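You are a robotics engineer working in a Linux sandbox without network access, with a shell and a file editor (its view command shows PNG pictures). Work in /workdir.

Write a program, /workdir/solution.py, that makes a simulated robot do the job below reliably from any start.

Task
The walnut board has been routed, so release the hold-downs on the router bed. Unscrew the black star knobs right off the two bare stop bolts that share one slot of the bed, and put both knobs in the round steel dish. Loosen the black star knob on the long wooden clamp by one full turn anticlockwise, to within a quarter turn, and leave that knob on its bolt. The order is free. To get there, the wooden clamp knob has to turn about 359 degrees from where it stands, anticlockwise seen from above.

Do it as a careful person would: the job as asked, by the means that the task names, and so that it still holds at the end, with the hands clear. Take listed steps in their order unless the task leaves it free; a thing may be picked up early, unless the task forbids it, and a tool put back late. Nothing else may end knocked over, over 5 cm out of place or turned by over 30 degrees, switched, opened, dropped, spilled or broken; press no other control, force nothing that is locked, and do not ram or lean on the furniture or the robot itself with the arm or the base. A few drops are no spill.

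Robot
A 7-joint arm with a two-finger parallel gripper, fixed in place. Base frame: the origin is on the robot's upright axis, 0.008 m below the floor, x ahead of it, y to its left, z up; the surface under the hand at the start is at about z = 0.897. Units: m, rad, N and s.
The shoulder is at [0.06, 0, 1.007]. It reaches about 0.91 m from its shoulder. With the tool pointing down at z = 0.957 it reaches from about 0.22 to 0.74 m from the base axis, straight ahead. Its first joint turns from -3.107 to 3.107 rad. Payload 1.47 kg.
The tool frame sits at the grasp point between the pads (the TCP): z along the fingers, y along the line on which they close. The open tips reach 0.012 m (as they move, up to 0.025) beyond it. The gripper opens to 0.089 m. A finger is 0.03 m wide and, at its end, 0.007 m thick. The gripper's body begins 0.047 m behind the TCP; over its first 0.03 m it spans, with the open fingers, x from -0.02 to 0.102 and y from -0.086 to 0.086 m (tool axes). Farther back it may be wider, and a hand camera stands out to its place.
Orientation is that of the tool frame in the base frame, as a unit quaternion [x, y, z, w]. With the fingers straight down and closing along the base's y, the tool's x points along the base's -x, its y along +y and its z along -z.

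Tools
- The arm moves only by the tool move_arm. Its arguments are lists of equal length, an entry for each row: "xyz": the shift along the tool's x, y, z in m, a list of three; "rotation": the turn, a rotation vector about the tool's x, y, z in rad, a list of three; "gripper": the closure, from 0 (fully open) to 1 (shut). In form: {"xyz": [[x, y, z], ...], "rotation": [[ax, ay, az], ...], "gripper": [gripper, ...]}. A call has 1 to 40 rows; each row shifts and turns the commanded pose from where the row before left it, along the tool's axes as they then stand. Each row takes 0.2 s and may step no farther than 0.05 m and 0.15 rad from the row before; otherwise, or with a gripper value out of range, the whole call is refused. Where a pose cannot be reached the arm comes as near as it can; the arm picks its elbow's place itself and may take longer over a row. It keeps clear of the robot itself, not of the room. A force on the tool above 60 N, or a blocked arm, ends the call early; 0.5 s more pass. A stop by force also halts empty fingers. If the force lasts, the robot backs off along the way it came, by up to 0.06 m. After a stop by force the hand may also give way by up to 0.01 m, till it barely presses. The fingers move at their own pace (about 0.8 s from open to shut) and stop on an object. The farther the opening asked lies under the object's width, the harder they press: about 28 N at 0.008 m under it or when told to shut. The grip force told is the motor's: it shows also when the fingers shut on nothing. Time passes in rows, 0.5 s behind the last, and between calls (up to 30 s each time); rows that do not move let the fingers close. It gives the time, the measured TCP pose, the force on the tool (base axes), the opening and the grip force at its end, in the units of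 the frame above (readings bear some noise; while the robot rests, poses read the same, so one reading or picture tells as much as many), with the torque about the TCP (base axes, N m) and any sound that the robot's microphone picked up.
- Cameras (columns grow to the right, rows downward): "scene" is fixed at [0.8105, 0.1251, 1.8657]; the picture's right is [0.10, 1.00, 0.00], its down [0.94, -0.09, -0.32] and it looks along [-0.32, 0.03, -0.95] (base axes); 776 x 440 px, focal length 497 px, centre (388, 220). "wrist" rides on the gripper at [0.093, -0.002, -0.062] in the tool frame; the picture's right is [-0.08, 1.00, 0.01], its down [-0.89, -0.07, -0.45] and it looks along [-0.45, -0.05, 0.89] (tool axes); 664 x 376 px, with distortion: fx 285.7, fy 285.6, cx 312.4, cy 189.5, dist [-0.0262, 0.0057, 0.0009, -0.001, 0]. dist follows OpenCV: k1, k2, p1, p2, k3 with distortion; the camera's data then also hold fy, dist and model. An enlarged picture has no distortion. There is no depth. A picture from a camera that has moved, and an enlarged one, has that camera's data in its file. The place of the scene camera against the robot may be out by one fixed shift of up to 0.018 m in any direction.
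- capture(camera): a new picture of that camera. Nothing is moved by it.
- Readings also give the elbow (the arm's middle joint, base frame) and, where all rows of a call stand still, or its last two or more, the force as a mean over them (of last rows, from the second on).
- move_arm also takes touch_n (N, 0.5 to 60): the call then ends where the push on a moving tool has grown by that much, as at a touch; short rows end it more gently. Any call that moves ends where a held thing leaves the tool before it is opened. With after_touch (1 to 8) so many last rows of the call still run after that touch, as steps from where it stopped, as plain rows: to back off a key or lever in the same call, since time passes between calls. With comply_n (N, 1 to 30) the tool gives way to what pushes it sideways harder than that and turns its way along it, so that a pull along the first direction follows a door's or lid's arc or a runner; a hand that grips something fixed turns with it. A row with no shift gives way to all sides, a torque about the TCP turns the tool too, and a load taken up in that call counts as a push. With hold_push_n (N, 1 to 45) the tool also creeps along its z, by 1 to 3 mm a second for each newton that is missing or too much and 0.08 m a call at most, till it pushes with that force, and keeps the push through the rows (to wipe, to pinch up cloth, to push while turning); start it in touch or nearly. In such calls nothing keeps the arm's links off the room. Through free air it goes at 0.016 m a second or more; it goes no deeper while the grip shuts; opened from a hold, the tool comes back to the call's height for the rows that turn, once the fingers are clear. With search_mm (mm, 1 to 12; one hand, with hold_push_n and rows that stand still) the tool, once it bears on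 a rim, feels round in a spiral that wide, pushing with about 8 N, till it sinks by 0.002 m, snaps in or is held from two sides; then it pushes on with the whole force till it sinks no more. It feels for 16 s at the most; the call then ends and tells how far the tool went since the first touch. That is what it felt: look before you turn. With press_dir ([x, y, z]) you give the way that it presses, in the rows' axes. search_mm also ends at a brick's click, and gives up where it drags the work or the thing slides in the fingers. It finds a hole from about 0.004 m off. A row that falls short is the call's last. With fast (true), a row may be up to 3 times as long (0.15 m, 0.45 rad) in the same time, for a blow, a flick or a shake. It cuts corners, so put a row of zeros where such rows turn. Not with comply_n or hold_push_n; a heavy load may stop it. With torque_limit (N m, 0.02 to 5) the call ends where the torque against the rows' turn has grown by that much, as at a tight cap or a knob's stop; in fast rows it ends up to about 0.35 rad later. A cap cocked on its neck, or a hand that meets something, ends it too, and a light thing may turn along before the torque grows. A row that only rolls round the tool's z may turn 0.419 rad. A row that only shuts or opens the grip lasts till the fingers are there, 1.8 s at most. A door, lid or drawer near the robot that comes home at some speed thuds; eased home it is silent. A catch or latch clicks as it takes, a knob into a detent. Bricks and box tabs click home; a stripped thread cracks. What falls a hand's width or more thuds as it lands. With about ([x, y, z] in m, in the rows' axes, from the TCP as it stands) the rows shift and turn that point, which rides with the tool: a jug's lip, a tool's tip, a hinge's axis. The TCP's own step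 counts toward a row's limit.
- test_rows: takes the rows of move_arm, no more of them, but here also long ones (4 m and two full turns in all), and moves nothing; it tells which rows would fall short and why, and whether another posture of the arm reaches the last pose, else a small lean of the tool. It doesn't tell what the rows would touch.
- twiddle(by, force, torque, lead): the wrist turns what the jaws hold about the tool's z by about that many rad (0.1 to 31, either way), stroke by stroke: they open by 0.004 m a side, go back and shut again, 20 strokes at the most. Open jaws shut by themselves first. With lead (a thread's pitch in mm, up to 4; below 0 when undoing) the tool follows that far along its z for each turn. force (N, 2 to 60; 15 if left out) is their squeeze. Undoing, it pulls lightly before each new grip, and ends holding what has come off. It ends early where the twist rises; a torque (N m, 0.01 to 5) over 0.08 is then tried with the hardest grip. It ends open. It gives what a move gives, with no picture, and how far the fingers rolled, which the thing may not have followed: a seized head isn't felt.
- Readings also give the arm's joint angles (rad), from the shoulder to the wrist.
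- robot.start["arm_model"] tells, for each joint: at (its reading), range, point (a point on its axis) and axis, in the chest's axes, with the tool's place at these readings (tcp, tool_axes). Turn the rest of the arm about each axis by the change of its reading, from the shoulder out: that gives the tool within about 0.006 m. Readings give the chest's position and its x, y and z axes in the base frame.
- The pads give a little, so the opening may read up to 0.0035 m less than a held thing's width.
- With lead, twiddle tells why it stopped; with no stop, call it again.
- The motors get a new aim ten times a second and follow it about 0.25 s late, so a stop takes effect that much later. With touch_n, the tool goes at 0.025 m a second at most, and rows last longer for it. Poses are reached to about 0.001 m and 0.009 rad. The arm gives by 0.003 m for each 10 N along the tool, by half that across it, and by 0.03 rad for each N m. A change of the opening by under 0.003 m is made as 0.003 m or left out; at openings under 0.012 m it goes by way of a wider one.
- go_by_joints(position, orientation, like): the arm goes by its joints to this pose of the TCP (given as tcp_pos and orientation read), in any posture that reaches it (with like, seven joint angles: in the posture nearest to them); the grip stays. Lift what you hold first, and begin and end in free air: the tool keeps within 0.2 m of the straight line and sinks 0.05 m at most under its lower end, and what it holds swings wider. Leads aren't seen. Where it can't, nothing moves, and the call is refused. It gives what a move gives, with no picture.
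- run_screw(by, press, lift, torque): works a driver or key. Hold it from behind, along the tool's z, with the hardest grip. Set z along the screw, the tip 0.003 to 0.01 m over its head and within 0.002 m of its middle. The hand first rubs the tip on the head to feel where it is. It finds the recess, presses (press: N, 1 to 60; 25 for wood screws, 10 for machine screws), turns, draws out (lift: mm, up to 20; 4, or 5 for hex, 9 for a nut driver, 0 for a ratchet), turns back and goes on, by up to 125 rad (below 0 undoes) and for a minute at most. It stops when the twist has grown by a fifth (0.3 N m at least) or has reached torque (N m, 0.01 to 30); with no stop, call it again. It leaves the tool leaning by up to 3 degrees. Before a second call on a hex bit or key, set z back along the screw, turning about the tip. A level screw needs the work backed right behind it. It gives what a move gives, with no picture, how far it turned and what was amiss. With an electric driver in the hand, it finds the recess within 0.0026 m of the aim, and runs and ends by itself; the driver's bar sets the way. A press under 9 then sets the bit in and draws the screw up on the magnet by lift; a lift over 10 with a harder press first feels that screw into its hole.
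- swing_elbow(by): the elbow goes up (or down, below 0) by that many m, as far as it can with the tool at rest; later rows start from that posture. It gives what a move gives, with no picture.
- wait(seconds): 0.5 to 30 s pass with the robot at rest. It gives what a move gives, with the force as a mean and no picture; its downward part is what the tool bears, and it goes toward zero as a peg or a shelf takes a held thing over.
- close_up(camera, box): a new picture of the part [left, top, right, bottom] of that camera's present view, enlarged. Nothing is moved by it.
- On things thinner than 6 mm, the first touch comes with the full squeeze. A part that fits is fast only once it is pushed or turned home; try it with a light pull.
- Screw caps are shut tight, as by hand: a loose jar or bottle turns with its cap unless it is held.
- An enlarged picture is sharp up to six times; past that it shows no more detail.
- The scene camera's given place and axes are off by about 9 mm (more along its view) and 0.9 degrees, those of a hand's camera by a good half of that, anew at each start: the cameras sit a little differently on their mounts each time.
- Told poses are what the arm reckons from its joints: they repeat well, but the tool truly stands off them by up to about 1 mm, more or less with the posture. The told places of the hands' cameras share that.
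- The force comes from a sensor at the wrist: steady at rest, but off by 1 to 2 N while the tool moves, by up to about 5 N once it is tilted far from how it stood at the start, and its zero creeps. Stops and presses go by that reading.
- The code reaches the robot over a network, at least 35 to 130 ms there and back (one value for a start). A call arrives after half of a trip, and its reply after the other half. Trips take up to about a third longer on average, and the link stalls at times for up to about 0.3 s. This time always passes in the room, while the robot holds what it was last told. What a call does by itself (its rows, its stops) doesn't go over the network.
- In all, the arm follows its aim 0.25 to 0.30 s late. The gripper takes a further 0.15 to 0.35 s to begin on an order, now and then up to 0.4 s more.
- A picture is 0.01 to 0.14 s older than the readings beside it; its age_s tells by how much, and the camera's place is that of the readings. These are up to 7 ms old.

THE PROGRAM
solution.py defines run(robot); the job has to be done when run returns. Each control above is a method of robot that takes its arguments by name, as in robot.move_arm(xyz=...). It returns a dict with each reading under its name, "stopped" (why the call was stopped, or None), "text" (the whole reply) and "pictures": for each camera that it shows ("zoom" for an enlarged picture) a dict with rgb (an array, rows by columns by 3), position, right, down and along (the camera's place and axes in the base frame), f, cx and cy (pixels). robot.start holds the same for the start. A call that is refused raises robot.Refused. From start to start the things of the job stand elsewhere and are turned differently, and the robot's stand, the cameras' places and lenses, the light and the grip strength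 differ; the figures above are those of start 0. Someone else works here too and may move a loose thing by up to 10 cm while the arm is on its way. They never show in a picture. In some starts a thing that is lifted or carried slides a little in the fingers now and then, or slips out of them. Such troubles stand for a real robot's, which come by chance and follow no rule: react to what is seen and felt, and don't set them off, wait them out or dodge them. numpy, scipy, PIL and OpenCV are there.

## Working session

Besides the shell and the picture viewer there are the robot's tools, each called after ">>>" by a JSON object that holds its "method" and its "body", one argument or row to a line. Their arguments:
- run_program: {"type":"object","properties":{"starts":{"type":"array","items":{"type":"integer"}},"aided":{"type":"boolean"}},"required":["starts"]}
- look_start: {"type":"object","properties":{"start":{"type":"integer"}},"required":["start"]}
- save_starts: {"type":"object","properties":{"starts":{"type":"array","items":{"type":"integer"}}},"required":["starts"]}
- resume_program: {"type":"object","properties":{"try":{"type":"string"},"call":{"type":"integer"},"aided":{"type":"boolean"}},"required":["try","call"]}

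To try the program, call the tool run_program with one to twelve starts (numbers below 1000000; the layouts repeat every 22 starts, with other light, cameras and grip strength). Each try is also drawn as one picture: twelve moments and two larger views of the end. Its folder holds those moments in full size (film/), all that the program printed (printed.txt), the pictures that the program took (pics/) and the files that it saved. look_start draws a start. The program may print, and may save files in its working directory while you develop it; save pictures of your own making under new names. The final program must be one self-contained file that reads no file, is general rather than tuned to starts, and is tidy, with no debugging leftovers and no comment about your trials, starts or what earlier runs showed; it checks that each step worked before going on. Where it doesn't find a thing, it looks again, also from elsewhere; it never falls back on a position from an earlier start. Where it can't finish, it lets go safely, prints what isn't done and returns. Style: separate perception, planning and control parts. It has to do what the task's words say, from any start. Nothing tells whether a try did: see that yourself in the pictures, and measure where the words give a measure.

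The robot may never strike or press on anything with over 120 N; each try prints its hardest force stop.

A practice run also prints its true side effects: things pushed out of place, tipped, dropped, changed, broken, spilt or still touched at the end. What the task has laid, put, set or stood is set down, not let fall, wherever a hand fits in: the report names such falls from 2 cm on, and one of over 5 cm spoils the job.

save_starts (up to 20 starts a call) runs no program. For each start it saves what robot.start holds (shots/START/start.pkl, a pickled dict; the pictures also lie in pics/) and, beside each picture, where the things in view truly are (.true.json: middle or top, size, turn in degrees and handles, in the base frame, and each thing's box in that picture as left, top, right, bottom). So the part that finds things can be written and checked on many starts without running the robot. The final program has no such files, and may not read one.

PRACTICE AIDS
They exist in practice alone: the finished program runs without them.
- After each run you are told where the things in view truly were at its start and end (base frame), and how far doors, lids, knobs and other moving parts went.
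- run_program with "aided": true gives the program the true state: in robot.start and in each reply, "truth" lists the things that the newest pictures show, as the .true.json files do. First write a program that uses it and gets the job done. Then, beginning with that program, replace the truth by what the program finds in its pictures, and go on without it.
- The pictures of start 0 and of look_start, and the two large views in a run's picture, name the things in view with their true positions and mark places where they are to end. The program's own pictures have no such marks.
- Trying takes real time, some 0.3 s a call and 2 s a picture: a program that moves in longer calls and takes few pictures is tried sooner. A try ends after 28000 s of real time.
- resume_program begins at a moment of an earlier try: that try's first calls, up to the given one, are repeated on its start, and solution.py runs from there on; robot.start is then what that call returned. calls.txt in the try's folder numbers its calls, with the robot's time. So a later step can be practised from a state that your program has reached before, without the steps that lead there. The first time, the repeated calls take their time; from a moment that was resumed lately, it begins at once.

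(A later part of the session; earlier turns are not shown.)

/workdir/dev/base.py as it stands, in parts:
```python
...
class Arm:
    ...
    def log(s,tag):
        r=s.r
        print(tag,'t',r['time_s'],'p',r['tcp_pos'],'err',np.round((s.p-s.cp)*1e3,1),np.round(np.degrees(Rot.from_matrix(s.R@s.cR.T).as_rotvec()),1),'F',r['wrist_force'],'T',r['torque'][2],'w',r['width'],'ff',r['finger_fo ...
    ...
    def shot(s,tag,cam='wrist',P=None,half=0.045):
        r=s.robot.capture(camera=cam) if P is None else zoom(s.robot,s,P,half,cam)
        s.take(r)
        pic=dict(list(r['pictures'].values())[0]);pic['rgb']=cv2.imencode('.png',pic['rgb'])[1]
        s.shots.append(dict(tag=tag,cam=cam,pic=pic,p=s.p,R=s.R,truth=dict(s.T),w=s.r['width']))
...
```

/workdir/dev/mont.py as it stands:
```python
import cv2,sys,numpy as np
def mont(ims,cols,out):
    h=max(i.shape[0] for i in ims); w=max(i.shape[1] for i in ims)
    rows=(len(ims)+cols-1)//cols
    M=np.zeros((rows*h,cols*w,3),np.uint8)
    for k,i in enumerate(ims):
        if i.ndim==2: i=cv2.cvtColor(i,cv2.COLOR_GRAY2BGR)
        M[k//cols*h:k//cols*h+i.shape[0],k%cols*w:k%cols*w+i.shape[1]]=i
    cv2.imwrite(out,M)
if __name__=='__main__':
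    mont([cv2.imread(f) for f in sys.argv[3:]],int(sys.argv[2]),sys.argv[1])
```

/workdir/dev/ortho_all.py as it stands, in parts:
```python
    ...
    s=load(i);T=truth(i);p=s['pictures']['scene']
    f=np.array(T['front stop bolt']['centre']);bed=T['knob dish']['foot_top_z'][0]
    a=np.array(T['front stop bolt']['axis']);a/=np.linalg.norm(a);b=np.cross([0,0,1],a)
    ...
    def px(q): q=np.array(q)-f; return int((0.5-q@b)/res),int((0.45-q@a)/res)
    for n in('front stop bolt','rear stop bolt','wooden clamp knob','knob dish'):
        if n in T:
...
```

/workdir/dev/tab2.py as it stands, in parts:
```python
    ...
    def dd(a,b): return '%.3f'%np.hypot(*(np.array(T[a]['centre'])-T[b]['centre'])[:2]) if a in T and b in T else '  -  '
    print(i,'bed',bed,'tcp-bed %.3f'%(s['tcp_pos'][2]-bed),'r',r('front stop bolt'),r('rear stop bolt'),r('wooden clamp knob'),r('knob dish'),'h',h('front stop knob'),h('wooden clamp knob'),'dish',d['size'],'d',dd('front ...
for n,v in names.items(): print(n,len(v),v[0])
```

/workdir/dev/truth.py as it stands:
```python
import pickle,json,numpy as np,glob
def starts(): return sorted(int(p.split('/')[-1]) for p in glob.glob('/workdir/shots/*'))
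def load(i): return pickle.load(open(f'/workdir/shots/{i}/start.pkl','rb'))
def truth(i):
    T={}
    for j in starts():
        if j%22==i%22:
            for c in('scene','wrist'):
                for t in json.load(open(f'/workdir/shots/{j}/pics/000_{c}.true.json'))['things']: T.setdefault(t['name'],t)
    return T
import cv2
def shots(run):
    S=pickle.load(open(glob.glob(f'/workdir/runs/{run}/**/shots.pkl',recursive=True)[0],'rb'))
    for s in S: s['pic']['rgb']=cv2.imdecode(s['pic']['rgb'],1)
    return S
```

View /workdir/dev/m1.png

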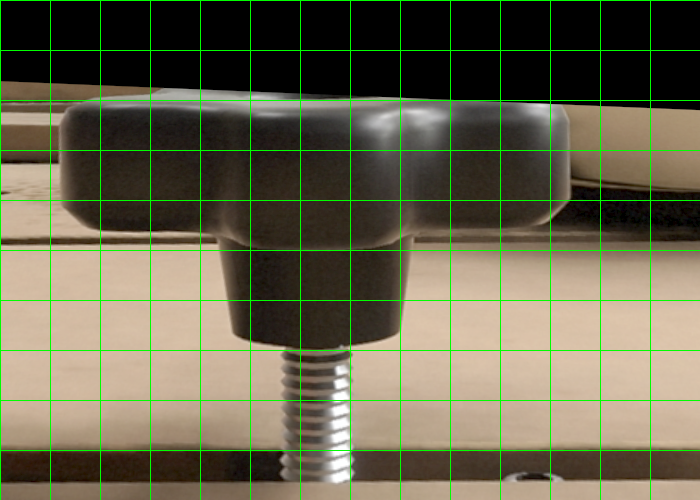

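```bash
cd /workdir; cat > dev/per0.py <<'E'
import cv2, numpy as np
from dataclasses import dataclass
from scipy.spatial.transform import Rotation
UP=np.array([0.,0,1]); DEG=np.pi/180; LOBE=72*DEG
def level(a): return np.stack([np.cos(a),np.sin(a),np.zeros_like(a)],-1)
def wrap(a,p=2*np.pi): return (a+p/2)%p-p/2
class View:
    def __init__(self,picture,shift=0.0):
        self.rgb=np.asarray(picture["rgb"],np.float32)
        self.eye=np.asarray(picture["position"],float)+shift
        self.axes=np.array([picture[k] for k in("right","down","along")],float)
        self.focal=np.array([picture["f"],picture.get("fy",picture["f"])])
        self.middle=np.array([picture["cx"],picture["cy"]])
        self.dist=picture.get("dist",np.zeros(5))
        self.size=np.array(self.rgb.shape[1::-1])
    def project(self,points):
        local=(points-self.eye)@self.axes.T
        depth=np.maximum(local[...,2],1e-3)
        x,y=local[...,0]/depth,local[...,1]/depth
        k1,k2,p1,p2,k3=self.dist
        r2=x*x+y*y
        gain=1+r2*(k1+r2*(k2+r2*k3))
        pixels=np.stack([x*gain+2*p1*x*y+p2*(r2+2*x*x),y*gain+p1*(r2+2*y*y)+2*p2*x*y],-1)*self.focal+self.middle
        seen=(r2<1.3*np.sum((self.size/2/self.focal)**2)+2*np.sum(((self.middle-self.size/2)/self.focal)**2)+0.3)&np.all((pixels>=0)&(pixels<=self.size-1),-1)
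        return pixels,seen
    def colours(self,points):
        pixels,seen=self.project(points)
        return cv2.remap(self.rgb,pixels.astype(np.float32),None,cv2.INTER_LINEAR,borderMode=cv2.BORDER_REPLICATE),seen
def knob_rings():
    a=np.arange(0,360,4)*DEG
    star=level(a)*(0.8837+0.1423*np.cos(5*a)-0.0131*np.cos(10*a)-0.0128*np.cos(15*a))[:,None]
    head=[star*np.interp(z,[-0.25,-0.16,0.16,0.22,0.25],[0.9,1,1,0.95,0.86])+z*UP for z in(-0.25,-0.16,-0.08,0,0.08,0.16,0.22,0.25)]
    hub=[level(a)*r+z*UP for r,z in((0.36,-0.39),(0.34,-0.53),(0.325,-0.66))]
    return np.array(head+hub)
KNOB=knob_rings(); RIM=level(np.arange(0,360,4)*DEG)[None]
def brightness(rgb): return np.sqrt(rgb[...,0]/255)
def woodiness(rgb): return np.log((rgb[...,0]+12)/(rgb[...,2]+12))
class Plan:
    def __init__(self,view,centre,half,cell,feature,blur,knee):
        self.view,self.centre,self.cell=view,np.array(centre,float),cell
        self.n=n=int(half/cell)
        x,y=np.meshgrid(*[np.arange(-n,n+1)*cell]*2)
        self.points=self.centre+np.stack([x,y,0*x],-1)
        self.rgb,seen=view.colours(self.points)
        s=blur/cell
        f=cv2.GaussianBlur(feature(self.rgb),(0,0),s)
        gy,gx=np.gradient(f*(s*2.5))
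        k=2*int(2*s)+1
        self.seen=cv2.erode(seen.astype(np.uint8),np.ones((k,k),np.uint8))
        w=self.seen/np.sqrt(gx*gx+gy*gy+knee**2)
        self.flux=(np.gradient(gx*w,axis=1)+np.gradient(gy*w,axis=0)).astype(np.float32)
    def silhouette(self,rings,eye=None):
        if eye is None: flat=rings[...,:2]
        else:
            e=eye-self.centre
            flat=e[:2]+(rings[...,:2]-e[:2])*(e[2]/(e[2]-rings[...,2:]))
        m=int(np.abs(flat).max()/self.cell)+2
        mask=np.zeros((3*(2*m+1),)*2,np.uint8)
        for ring in flat: cv2.fillPoly(mask,[np.round((3*(ring/self.cell+m)+1)*16).astype(np.int32)],255,shift=4)
        mask=cv2.resize(mask,(2*m+1,)*2,interpolation=cv2.INTER_AREA).astype(np.float32)/255
        return mask
    def scores(self,rings,eye=None):
        mask=self.silhouette(rings,eye)
        return cv2.filter2D(self.flux,-1,mask,borderType=cv2.BORDER_CONSTANT)/np.hypot(*np.gradient(mask)).sum()
def turned(rings,phase): return rings@Rotation.from_rotvec(phase*UP).as_matrix().T
def peaks(plan,shapes,floor,gap,eye=None):
    best=np.full(plan.flux.shape,-1,np.float32);which=np.zeros(best.shape,int)
    for i,s in enumerate(shapes):
        sc=plan.scores(s,eye);b=sc>best;best[b]=sc[b];which[b]=i
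    out=[]
    while best.max()>floor and len(out)<8:
        r,c=np.unravel_index(best.argmax(),best.shape)
        out.append((float(best[r,c]),plan.points[r,c],which[r,c]))
        cv2.circle(best,(int(c),int(r)),int(gap/plan.cell),-1,-1)
    return out
def find_knobs(view,centre,half=0.5):
    plan=Plan(view,centre,half,0.0015,brightness,0.0013,0.1)
    P=[(r,p) for r in np.geomspace(0.021,0.033,7) for p in np.arange(8)*9*DEG]
    return [(s,q,*P[i]) for s,q,i in peaks(plan,[turned(KNOB[3:4],p)*r for r,p in P],0.3,0.04)]
def find_dish(view,centre,half=0.5):
    plan=Plan(view,centre,half,0.002,woodiness,0.002,0.1)
    P=np.geomspace(0.058,0.095,20)
    return [(s,q,P[i]) for s,q,i in peaks(plan,[RIM*r for r in P],0.15,0.06)]
E
cat > dev/t1.py <<'E'
from truth import *
from per0 import *
import time
def rep(tag,pic,T,z):
    v=View(pic);t=time.time();c=np.array([0.5,0.1,z])
    K=find_knobs(v,c,0.7);Dd=find_dish(v,c,0.7);bed=T['knob dish']['foot_top_z'][0]
    def at(q,z): return v.eye+(q-v.eye)*(z-v.eye[2])/(q[2]-v.eye[2])
    o=[];used=set()
    for n,h in(('front stop bolt',0.032),('rear stop bolt',0.032),('wooden clamp knob',0.067)):
        m=[i for i,k in enumerate(K) if n in T and np.hypot(*(at(k[1],bed+h)-T[n]['centre'])[:2])<0.045]
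        o.append('%.2f'%K[m[0]][0] if m else ' -- ');used|=set(m[:1])
    m=[i for i,k in enumerate(Dd) if np.hypot(*(at(k[1],bed+0.04)-T['knob dish']['centre'])[:2])<0.045]
    print(tag,*o,'false',['%.2f'%k[0] for i,k in enumerate(K) if i not in used][:2],'dish','%.2f'%Dd[m[0]][0] if m else '--',['%.2f'%k[0] for i,k in enumerate(Dd) if i not in m[:1]][:2],'%.1fs'%(time.time()-t))
if __name__=='__main__':
    for i in starts(): rep(i,load(i)['pictures']['scene'],truth(i),0.89)
    for r in(3,5,13):
        for s in shots(f'006_start{r}'):
            if s['tag']=='survey': rep(('w',r),s['pic'],truth(r),0.89)
E
cd dev; python3 t1.py
```

```text
0 0.71 0.73 0.49 false ['0.56', '0.51'] dish 0.73 ['0.43', '0.37'] 2.5s
1 0.77 0.72 0.70 false ['0.52', '0.51'] dish 0.75 ['0.38', '0.35'] 2.4s
2 0.73 0.69 0.61 false ['0.57', '0.56'] dish 0.71 ['0.45', '0.38'] 2.4s
3 0.76 0.63 0.64 false ['0.52', '0.49'] dish 0.45 ['0.35', '0.35'] 2.1s
4 0.71 0.72 0.54 false ['0.50', '0.50'] dish 0.68 ['0.52', '0.43'] 2.0s
5 0.78 0.76 0.54 false ['0.57', '0.54'] dish 0.72 ['0.46', '0.39'] 1.9s
6 0.76 0.74 0.59 false ['0.53', '0.52'] dish 0.75 ['0.47', '0.38'] 2.1s
7 0.72 0.71 0.62 false ['0.63', '0.56'] dish 0.79 ['0.43', '0.39'] 2.0s
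8 0.76 0.76 0.61 false ['0.61', '0.58'] dish 0.82 ['0.51', '0.40'] 2.0s
9 0.72 0.71 0.58 false ['0.54', '0.54'] dish 0.71 ['0.46', '0.34'] 2.0s
10 0.64  --   --  false ['0.51', '0.49'] dish 0.69 ['0.45', '0.38'] 1.9s
11 0.71 0.69 0.51 false ['0.47', '0.45'] dish 0.79 ['0.45', '0.41'] 2.0s
12 0.71 0.69 0.58 false ['0.54', '0.49'] dish 0.68 ['0.37', '0.35'] 2.0s
13 0.68 0.73 0.51 false ['0.55', '0.53'] dish 0.74 ['0.44', '0.43'] 2.0s
14 0.77 0.75 0.59 false ['0.57', '0.53'] dish 0.75 ['0.41', '0.36'] 2.0s
15 0.70 0.70 0.55 false ['0.58', '0.52'] dish 0.75 ['0.48', '0.37'] 2.0s
16 0.69 0.75 0.56 false ['0.52', '0.51'] dish 0.84 ['0.51', '0.39'] 2.1s
17 0.72 0.72 0.61 false ['0.57', '0.52'] dish 0.75 ['0.35', '0.35'] 2.2s
18 0.77 0.71 0.60 false ['0.57', '0.51'] dish 0.69 ['0.37', '0.31'] 2.2s
19 0.70  --  0.59 false ['0.77', '0.72'] dish 0.52 ['0.45', '0.37'] 2.3s
20 0.73 0.72 0.57 false ['0.56', '0.55'] dish 0.71 ['0.48', '0.46'] 2.3s
21 0.73 0.67 0.63 false ['0.49', '0.48'] dish 0.78 ['0.36', '0.33'] 2.2s
22 0.73 0.71 0.54 false ['0.61', '0.58'] dish 0.64 ['0.43', '0.37'] 2.3s
23 0.72 0.74 0.59 false ['0.57', '0.49'] dish 0.80 ['0.46', '0.39'] 2.3s
24 0.73 0.70 0.51 false ['0.53', '0.48'] dish 0.65 ['0.51', '0.41'] 2.3s
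25 0.73 0.71 0.55 false ['0.55', '0.49'] dish 0.67 ['0.45', '0.38'] 2.3s
26 0.78 0.74 0.62 false ['0.54', '0.49'] dish 0.72 ['0.42', '0.39'] 2.3s
27 0.74 0.74 0.62 false ['0.53', '0.52'] dish 0.75 ['0.40', '0.36'] 2.3s
28 0.71 0.74 0.49 false ['0.59', '0.51'] dish 0.66 ['0.48', '0.39'] 2.3s
29 0.73 0.63 0.55 false ['0.57', '0.54'] dish 0.75 ['0.41', '0.37'] 2.4s
30 0.70 0.70 0.64 false ['0.54', '0.53'] dish 0.72 ['0.42', '0.34'] 2.3s
31 0.75 0.77 0.60 false ['0.54', '0.51'] dish 0.80 ['0.45', '0.36'] 2.3s
32 0.68  --  0.58 false ['0.48', '0.48'] dish 0.74 ['0.39', '0.36'] 2.3s
33 0.65 0.68 0.46 false ['0.57', '0.44'] dish 0.74 ['0.41', '0.37'] 2.3s
34 0.56 0.71 0.48 false ['0.54', '0.52'] dish 0.61 ['0.50', '0.43'] 2.3s
35 0.67 0.72 0.48 false ['0.52', '0.51'] dish 0.76 ['0.50', '0.43'] 2.3s
36 0.75 0.70 0.58 false ['0.57', '0.53'] dish 0.81 ['0.40', '0.36'] 2.3s
37 0.73 0.74 0.60 false ['0.53', '0.50'] dish 0.76 ['0.45', '0.40'] 2.3s
38 0.74 0.68 0.62 false ['0.56', '0.50'] dish 0.73 ['0.38', '0.35'] 2.3s
39 0.69 0.72 0.51 false ['0.54', '0.48'] dish 0.85 ['0.52', '0.42'] 2.3s
('w', 3) 0.66 0.62 0.62 false ['0.52', '0.47'] dish 0.65 ['0.46', '0.42'] 2.3s
('w', 3) 0.75 0.57 0.59 false ['0.47', '0.44'] dish 0.65 ['0.50', '0.47'] 2.3s
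('w', 3) 0.68 0.66  --  false ['0.52', '0.47'] dish 0.63 ['0.74', '0.30'] 2.2s
('w', 5) 0.72 0.73 0.69 false ['0.49', '0.49'] dish 0.68 ['0.35', '0.31'] 2.2s
('w', 5) 0.82 0.71 0.68 false ['0.54', '0.54'] dish 0.64 ['0.36', '0.34'] 2.3s
('w', 5) 0.75 0.73 0.60 false ['0.54', '0.48'] dish 0.63 ['0.45', '0.37'] 2.3s
('w', 13) 0.70 0.75 0.69 false ['0.48', '0.48'] dish 0.62 ['0.39', '0.34'] 2.3s
('w', 13) 0.78 0.73 0.57 false ['0.47', '0.47'] dish 0.60 ['0.47', '0.39'] 2.3s
('w', 13) 0.74 0.78 0.60 false ['0.49', '0.46'] dish 0.68 ['0.47', '0.44'] 2.4s
```

```bash
cd /workdir/dev; python3 - <<'E'
s=open('per0.py').read()
s=s.replace("""        self.flux=(np""","""        self.slope=np.stack([gy*w,gx*w])
        self.flux=(np""")
s=s.replace("def turned(",'''    def agreement(self,rings,point,eye=None):
        mask=self.silhouette(rings,eye);mask=np.pad(mask,3);m=len(mask)//2
        out=-np.array(np.gradient(cv2.GaussianBlur(mask,(0,0),0.7)));length=np.hypot(*out)
        c,r=np.round((point-self.centre)[:2]/self.cell).astype(int)+self.n
        slope=np.pad(self.slope,((0,0),(m,m),(m,m)))[:,r:r+2*m+1,c:c+2*m+1]
        st=np.hypot(*slope)
        cos=np.maximum((slope*out).sum(0),0)/(st*length+1e-9)
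        return float((length*st*cos**8).sum()/length.sum())
def turned(''')
s=s.replace("""    return [(s,q,*P[i]) for s,q,i in peaks(plan,[turned(KNOB[3:4],p)*r for r,p in P],0.3,0.04)]""","""    S=[turned(KNOB[3:4],p)*r for r,p in P]
    return sorted([(plan.agreement(S[i],q),q,*P[i]) for s,q,i in peaks(plan,S,0.3,0.03)],key=lambda k:-k[0])""")
s=s.replace("""    return [(s,q,P[i]) for s,q,i in peaks(plan,[RIM*r for r in P],0.15,0.06)]""","""    return sorted([(plan.agreement(RIM*P[i],q),q,P[i]) for s,q,i in peaks(plan,[RIM*r for r in P],0.15,0.06)],key=lambda k:-k[0])""")
s=s.replace("len(out)<8","len(out)<20")
open('per0.py','w').write(s)
E
sed -i 's/c=np.array(\[0.5,0.1,z\])/c=np.array([0.3,0.0,z])/; s/,0.7)/,0.8)/g' t1.py; python3 t1.py | tr -d "'[],"
```

```text
0 0.59 0.60 0.32 false 0.34 0.30 dish 0.63 0.26 0.26 2.8s
1 0.67 0.66 0.56 false 0.33 0.33 dish 0.67 0.26 0.25 2.7s
2 0.59 0.53 0.47 false 0.36 0.33 dish 0.63 0.29 0.23 2.7s
3 0.67 0.63 0.50 false 0.29 0.29 dish 0.46 0.28 0.28 2.7s
4 0.61 0.62 0.39 false 0.30 0.29 dish 0.62 0.30 0.28 2.7s
5 0.69 0.66 0.41 false 0.31 0.30 dish 0.60 0.30 0.23 2.8s
6 0.68 0.68 0.40 false 0.31 0.31 dish 0.64 0.29 0.27 2.8s
7 0.58 0.60 0.45 false 0.35 0.33 dish 0.69 0.27 0.27 2.7s
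8 0.70 0.67 0.44 false 0.33 0.32 dish 0.74 0.31 0.25 2.7s
9 0.65 0.62 0.43 false 0.35 0.30 dish 0.62 0.29 0.25 2.8s
10 0.56 0.52  --  false 0.33 0.29 dish 0.62 0.27 0.27 2.8s
11 0.65 0.56 0.37 false 0.32 0.29 dish 0.71 0.32 0.29 2.8s
12 0.65 0.59 0.41 false 0.30 0.30 dish 0.58 0.27 0.23 2.8s
13 0.56 0.56 0.40 false 0.33 0.30 dish 0.64 0.28 0.28 2.8s
14 0.65 0.66 0.47 false 0.33 0.31 dish 0.63 0.28 0.26 2.9s
15 0.64 0.59 0.39 false 0.36 0.30 dish 0.65 0.29 0.28 2.8s
16 0.63 0.59 0.41 false 0.29 0.28 dish 0.73 0.30 0.26 2.7s
17 0.66 0.62 0.46 false 0.34 0.32 dish 0.63 0.25 0.25 2.6s
18 0.69 0.58 0.49 false 0.33 0.28 dish 0.63 0.23 0.22 2.6s
19 0.63  --  0.39 false 0.60 0.57 dish 0.46 0.31 0.27 2.6s
20 0.67 0.62 0.42 false 0.34 0.32 dish 0.59 0.34 0.31 2.6s
21 0.59 0.56 0.47 false 0.30 0.30 dish 0.66 0.26 0.23 2.4s
22 0.62 0.57 0.35 false 0.40 0.35 dish 0.58 0.27 0.25 2.6s
23 0.66 0.60 0.44 false 0.36 0.29 dish 0.71 0.30 0.30 2.7s
24 0.58 0.63 0.35 false 0.31 0.28 dish 0.58 0.32 0.31 2.8s
25 0.67 0.66 0.39 false 0.36 0.30 dish 0.59 0.30 0.28 2.7s
26 0.69 0.65 0.45 false 0.28 0.28 dish 0.65 0.27 0.27 2.7s
27 0.67 0.63 0.42 false 0.32 0.32 dish 0.65 0.33 0.26 2.8s
28 0.66 0.61 0.32 false 0.35 0.34 dish 0.56 0.30 0.24 2.6s
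29 0.57 0.46 0.40 false 0.38 0.36 dish 0.66 0.27 0.26 2.6s
30 0.62 0.60 0.46 false 0.34 0.30 dish 0.60 0.28 0.28 2.6s
31 0.68 0.64 0.43 false 0.33 0.30 dish 0.68 0.27 0.26 2.6s
32 0.56 0.49 0.44 false 0.29 0.27 dish 0.64 0.24 0.23 2.6s
33 0.60 0.57 0.32 false 0.32 0.29 dish 0.67 0.28 0.27 2.6s
34 0.46 0.58 0.36 false 0.29 0.27 dish 0.58 0.33 0.32 2.6s
35 0.54 0.60 0.35 false 0.33 0.32 dish 0.67 0.33 0.30 2.6s
36 0.66 0.65 0.45 false 0.35 0.34 dish 0.70 0.27 0.25 2.7s
37 0.63 0.55 0.44 false 0.32 0.28 dish 0.66 0.30 0.27 2.8s
38 0.62 0.59 0.49 false 0.34 0.33 dish 0.64 0.26 0.26 2.7s
39 0.63 0.67 0.37 false 0.35 0.30 dish 0.76 0.34 0.27 2.6s
(w 3) 0.51 0.52 0.52 false 0.29 0.25 dish 0.60 0.42 0.27 2.7s
(w 3) 0.67 0.49 0.49 false 0.27 0.27 dish 0.60 0.41 0.33 2.7s
(w 3) 0.65 0.51 0.21 false 0.30 0.28 dish 0.52 0.64 0.23 2.7s
(w 5) 0.59 0.59 0.52 false 0.32 0.29 dish 0.62 0.23 0.21 2.8s
(w 5) 0.75 0.58 0.53 false 0.33 0.31 dish 0.59 0.24 0.23 2.7s
(w 5) 0.70 0.56 0.41 false 0.30 0.29 dish 0.53 0.29 0.26 2.7s
(w 13) 0.50 0.57 0.55 false 0.29 0.28 dish 0.57 0.24 0.23 2.6s
(w 13) 0.66 0.57 0.43 false 0.32 0.29 dish 0.54 0.33 0.27 2.6s
(w 13) 0.61 0.64 0.46 false 0.32 0.27 dish 0.62 0.32 0.25 2.7s
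```

```bash
cd /workdir/dev; cat > t2.py <<'E'
from truth import *
from per0 import *
from mont import mont
import time,sys
def best(plan,rings,reach,eye):
    sc=plan.scores(rings,eye);n=plan.n;k=int(reach/plan.cell)
    w=sc[n-k:n+k+1,n-k:n+k+1];r,c=np.unravel_index(w.argmax(),w.shape);r+=n-k;c+=n-k
    return sc[r,c],plan.points[r,c]
def fit(view,c,R):
    plan=Plan(view,c,0.075,0.0008,brightness,0.001,0.1)
    s,q,r,p=max(((*best(plan,turned(KNOB,p)*r,0.02,view.eye),r,p) for r in R*np.geomspace(0.85,1.18,7) for p in np.arange(9)*8*DEG),key=lambda t:t[0])
    plan=Plan(view,q,0.05,0.00025,brightness,0.0005,0.15)
    for dr,dp in((0.02,3*DEG),(0.01,1.5*DEG),(0.005,0.7*DEG),(0.0025,0.35*DEG)):
        s,q,r,p=max(((*best(plan,turned(KNOB,pp)*rr,0.002,view.eye),rr,pp) for rr in r*(1+dr*np.arange(-1,2)) for pp in p+dp*np.arange(-1,2)),key=lambda t:t[0])
    m=plan.silhouette(turned(KNOB,p)*r,view.eye);im=plan.rgb[...,::-1].astype('u1').copy()
    o=np.round((q-plan.centre)[:2]/plan.cell).astype(int)+plan.n-len(m)//2
    cv2.drawContours(im,cv2.findContours((m>.5).astype('u1'),0,1)[0],-1,(0,255,0),1,offset=tuple(map(int,o)));ims.append(im[60:-60,60:-60])
    return plan.agreement(turned(KNOB,p)*r,q,view.eye),q,r,p
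ims=[]
for run in(3,5,13):
    S=[s for s in shots(f'006_start{run}') if s['tag'] in('front','rear','clamp')];T=truth(run)
    tr={'front':np.array(T['front stop knob']['handles'][0]),'rear':np.array(T['rear stop knob']['handles'][0]),'clamp':np.array(T['wooden clamp knob']['handles'][0])}
    obs=[]
    for s in S:
        v=View(s['pic']);t=time.time();a,q,r,p=fit(v,tr[s['tag']],0.027)
        obs.append((list(tr).index(s['tag']),v.eye,(q-v.eye)/r,s['R']))
        print(s['tag'],'%.2f'%a,np.round((q-tr[s['tag']])[:2]*1e3,1),'%.2f'%(r*1e3),'%.1f'%(p/DEG%72),'%.1fs'%(time.time()-t),end=' | ')
    print()
    for sub in(obs[:5],obs):
        A=[];b=[]
        for k,e,v,M in sub:
            u=v/np.linalg.norm(v);W=(np.eye(3)-np.outer(u,u))/0.0004+np.outer(u,u)/0.0012
            J=np.zeros((3,18));J[:,4*k:4*k+3]=np.eye(3);J[:,4*k+3]=-v;J[:,12:15]=-M;J[:,15:]=np.cross(v*0.027,M.T).T
            A.append(W@J);b.append(W@e)
        P=np.zeros((6,18));P[:,12:]=np.diag([1/0.005]*3+[1/0.008]*3);A.append(P);b.append(np.zeros(6))
        A=np.vstack(A);b=np.hstack(b);x=np.linalg.lstsq(A,b,rcond=None)[0]
        print(run,[ (np.round((x[4*k:4*k+3]-t)*1e3,1).tolist(),round(float(x[4*k+3])*1e3,2)) for k,t in enumerate(tr.values()) if x[4*k+3]>.01],np.round(x[12:15]*1e3,1),np.round(x[15:]/DEG,2),'rms %.2f'%np.std(A@x-b))
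mont(ims,8,'m1.png')
E
python3 t2.py
```

```text
front 0.70 [-1.9 -3. ] 29.64 63.2 0.5s | front 0.72 [-3.5 -4.8] 29.94 63.3 0.5s | front 0.66 [ 3.2 -4.3] 30.54 62.1 0.5s | front 0.73 [3.8 0.8] 29.57 62.5 0.5s | front 0.68 [ 6.4 -0.3] 30.54 62.5 0.5s | rear 0.73 [-4.9 -3.8] 29.41 34.6 0.5s | rear 0.72 [-7.2 -1. ] 29.79 34.6 0.5s | rear 0.73 [-3.  -6.7] 30.01 34.3 0.5s | clamp 0.32 [ 0.2 -5.9] 26.70 59.8 0.4s | clamp 0.54 [-6.2 -4. ] 29.78 62.1 0.5s | clamp 0.70 [ 0.2 -7. ] 29.71 62.1 0.5s | 
3 [([-0.1, 0.4, -0.2], 28.34)] [-0.3 -1.5  7.3] [-0.02  0.06  0.08] rms 0.44
3 [([-0.6, 0.3, 6.9], 27.53), ([-1.4, -0.2, 9.7], 26.74), ([0.4, 0.2, 14.9], 24.51)] [-3.2 -0.1  3.3] [0.34 0.33 0.72] rms 1.47
front 0.71 [ 6.4 -0.6] 24.60 71.7 0.4s | front 0.74 [6.4 0.5] 24.54 0.0 0.4s | front 0.64 [2.1 6.3] 24.06 71.2 0.4s | front 0.73 [-2.1  6.1] 24.42 71.2 0.4s | front 0.67 [-3.1  5.6] 23.82 70.8 0.4s | rear 0.71 [ 6.1 -0.3] 24.54 42.6 0.4s | rear 0.74 [6.1 0.7] 24.48 42.3 0.4s | rear 0.68 [1.9 6.5] 24.12 43.7 0.4s | rear 0.72 [-2.4  6.7] 24.54 42.3 0.4s | rear 0.74 [-3.2  5.7] 24.12 43.0 0.4s | clamp 0.23 [3. 3.] 28.63 3.4 0.4s | clamp 0.58 [ 5.8 -0. ] 24.36 69.3 0.4s | clamp 0.76 [1.4 6.4] 24.18 69.3 0.4s | clamp 0.73 [-3.   5.9] 24.54 68.7 0.4s | clamp 0.70 [-4.2  5.1] 24.06 68.3 0.4s | 
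5 [([0.4, 0.4, -0.2], 25.1)] [-0.4 -4.2 -3.9] [ 0.36 -0.16  0.03] rms 0.51
5 [([0.8, 0.7, -3.0], 25.37), ([0.5, 1.0, -2.9], 25.41), ([-0.3, 1.3, -3.1], 26.38)] [ 2.  -2.1 -1.7] [ 0.24 -0.69  1.23] rms 3.18
front 0.68 [-1.4 -1.7] 24.96 59.1 0.4s | front 0.71 [-1.1 -1.3] 24.84 59.5 0.4s | front 0.68 [ 1.4 -1.4] 25.10 58.2 0.4s | front 0.73 [2.1 0.3] 24.79 58.2 0.4s | front 0.67 [2.4 0. ] 24.85 58.3 0.4s | rear 0.70 [-1.1 -1.4] 24.96 29.8 0.4s | rear 0.72 [-1.  -1.1] 24.91 29.8 0.4s | rear 0.64 [ 1.9 -1.4] 24.85 30.5 0.4s | rear 0.72 [2.4 0.2] 24.79 30.5 0.4s | rear 0.71 [3.  0.2] 24.79 30.5 0.4s | clamp 0.26 [-1.4  0. ] 27.18 59.0 0.4s | clamp 0.50 [-0.9 -2.1] 24.71 56.0 0.4s | clamp 0.74 [ 1.8 -1.9] 25.15 55.6 0.4s | clamp 0.71 [ 3.  -0.6] 24.85 54.9 0.4s | clamp 0.70 [ 3.3 -0.6] 25.03 54.5 0.4s | 
13 [([-0.0, 0.3, 0.0], 24.74)] [ 1.2 -0.6  0.7] [0.03 0.14 0.  ] rms 0.31
13 [([0.4, 0.5, -3.2], 25.1), ([0.7, 0.7, -3.0], 25.02), ([0.9, 0.4, -2.8], 25.6)] [3.4 0.2 2.8] [-0.11 -0.29  0.37] rms 1.75
```

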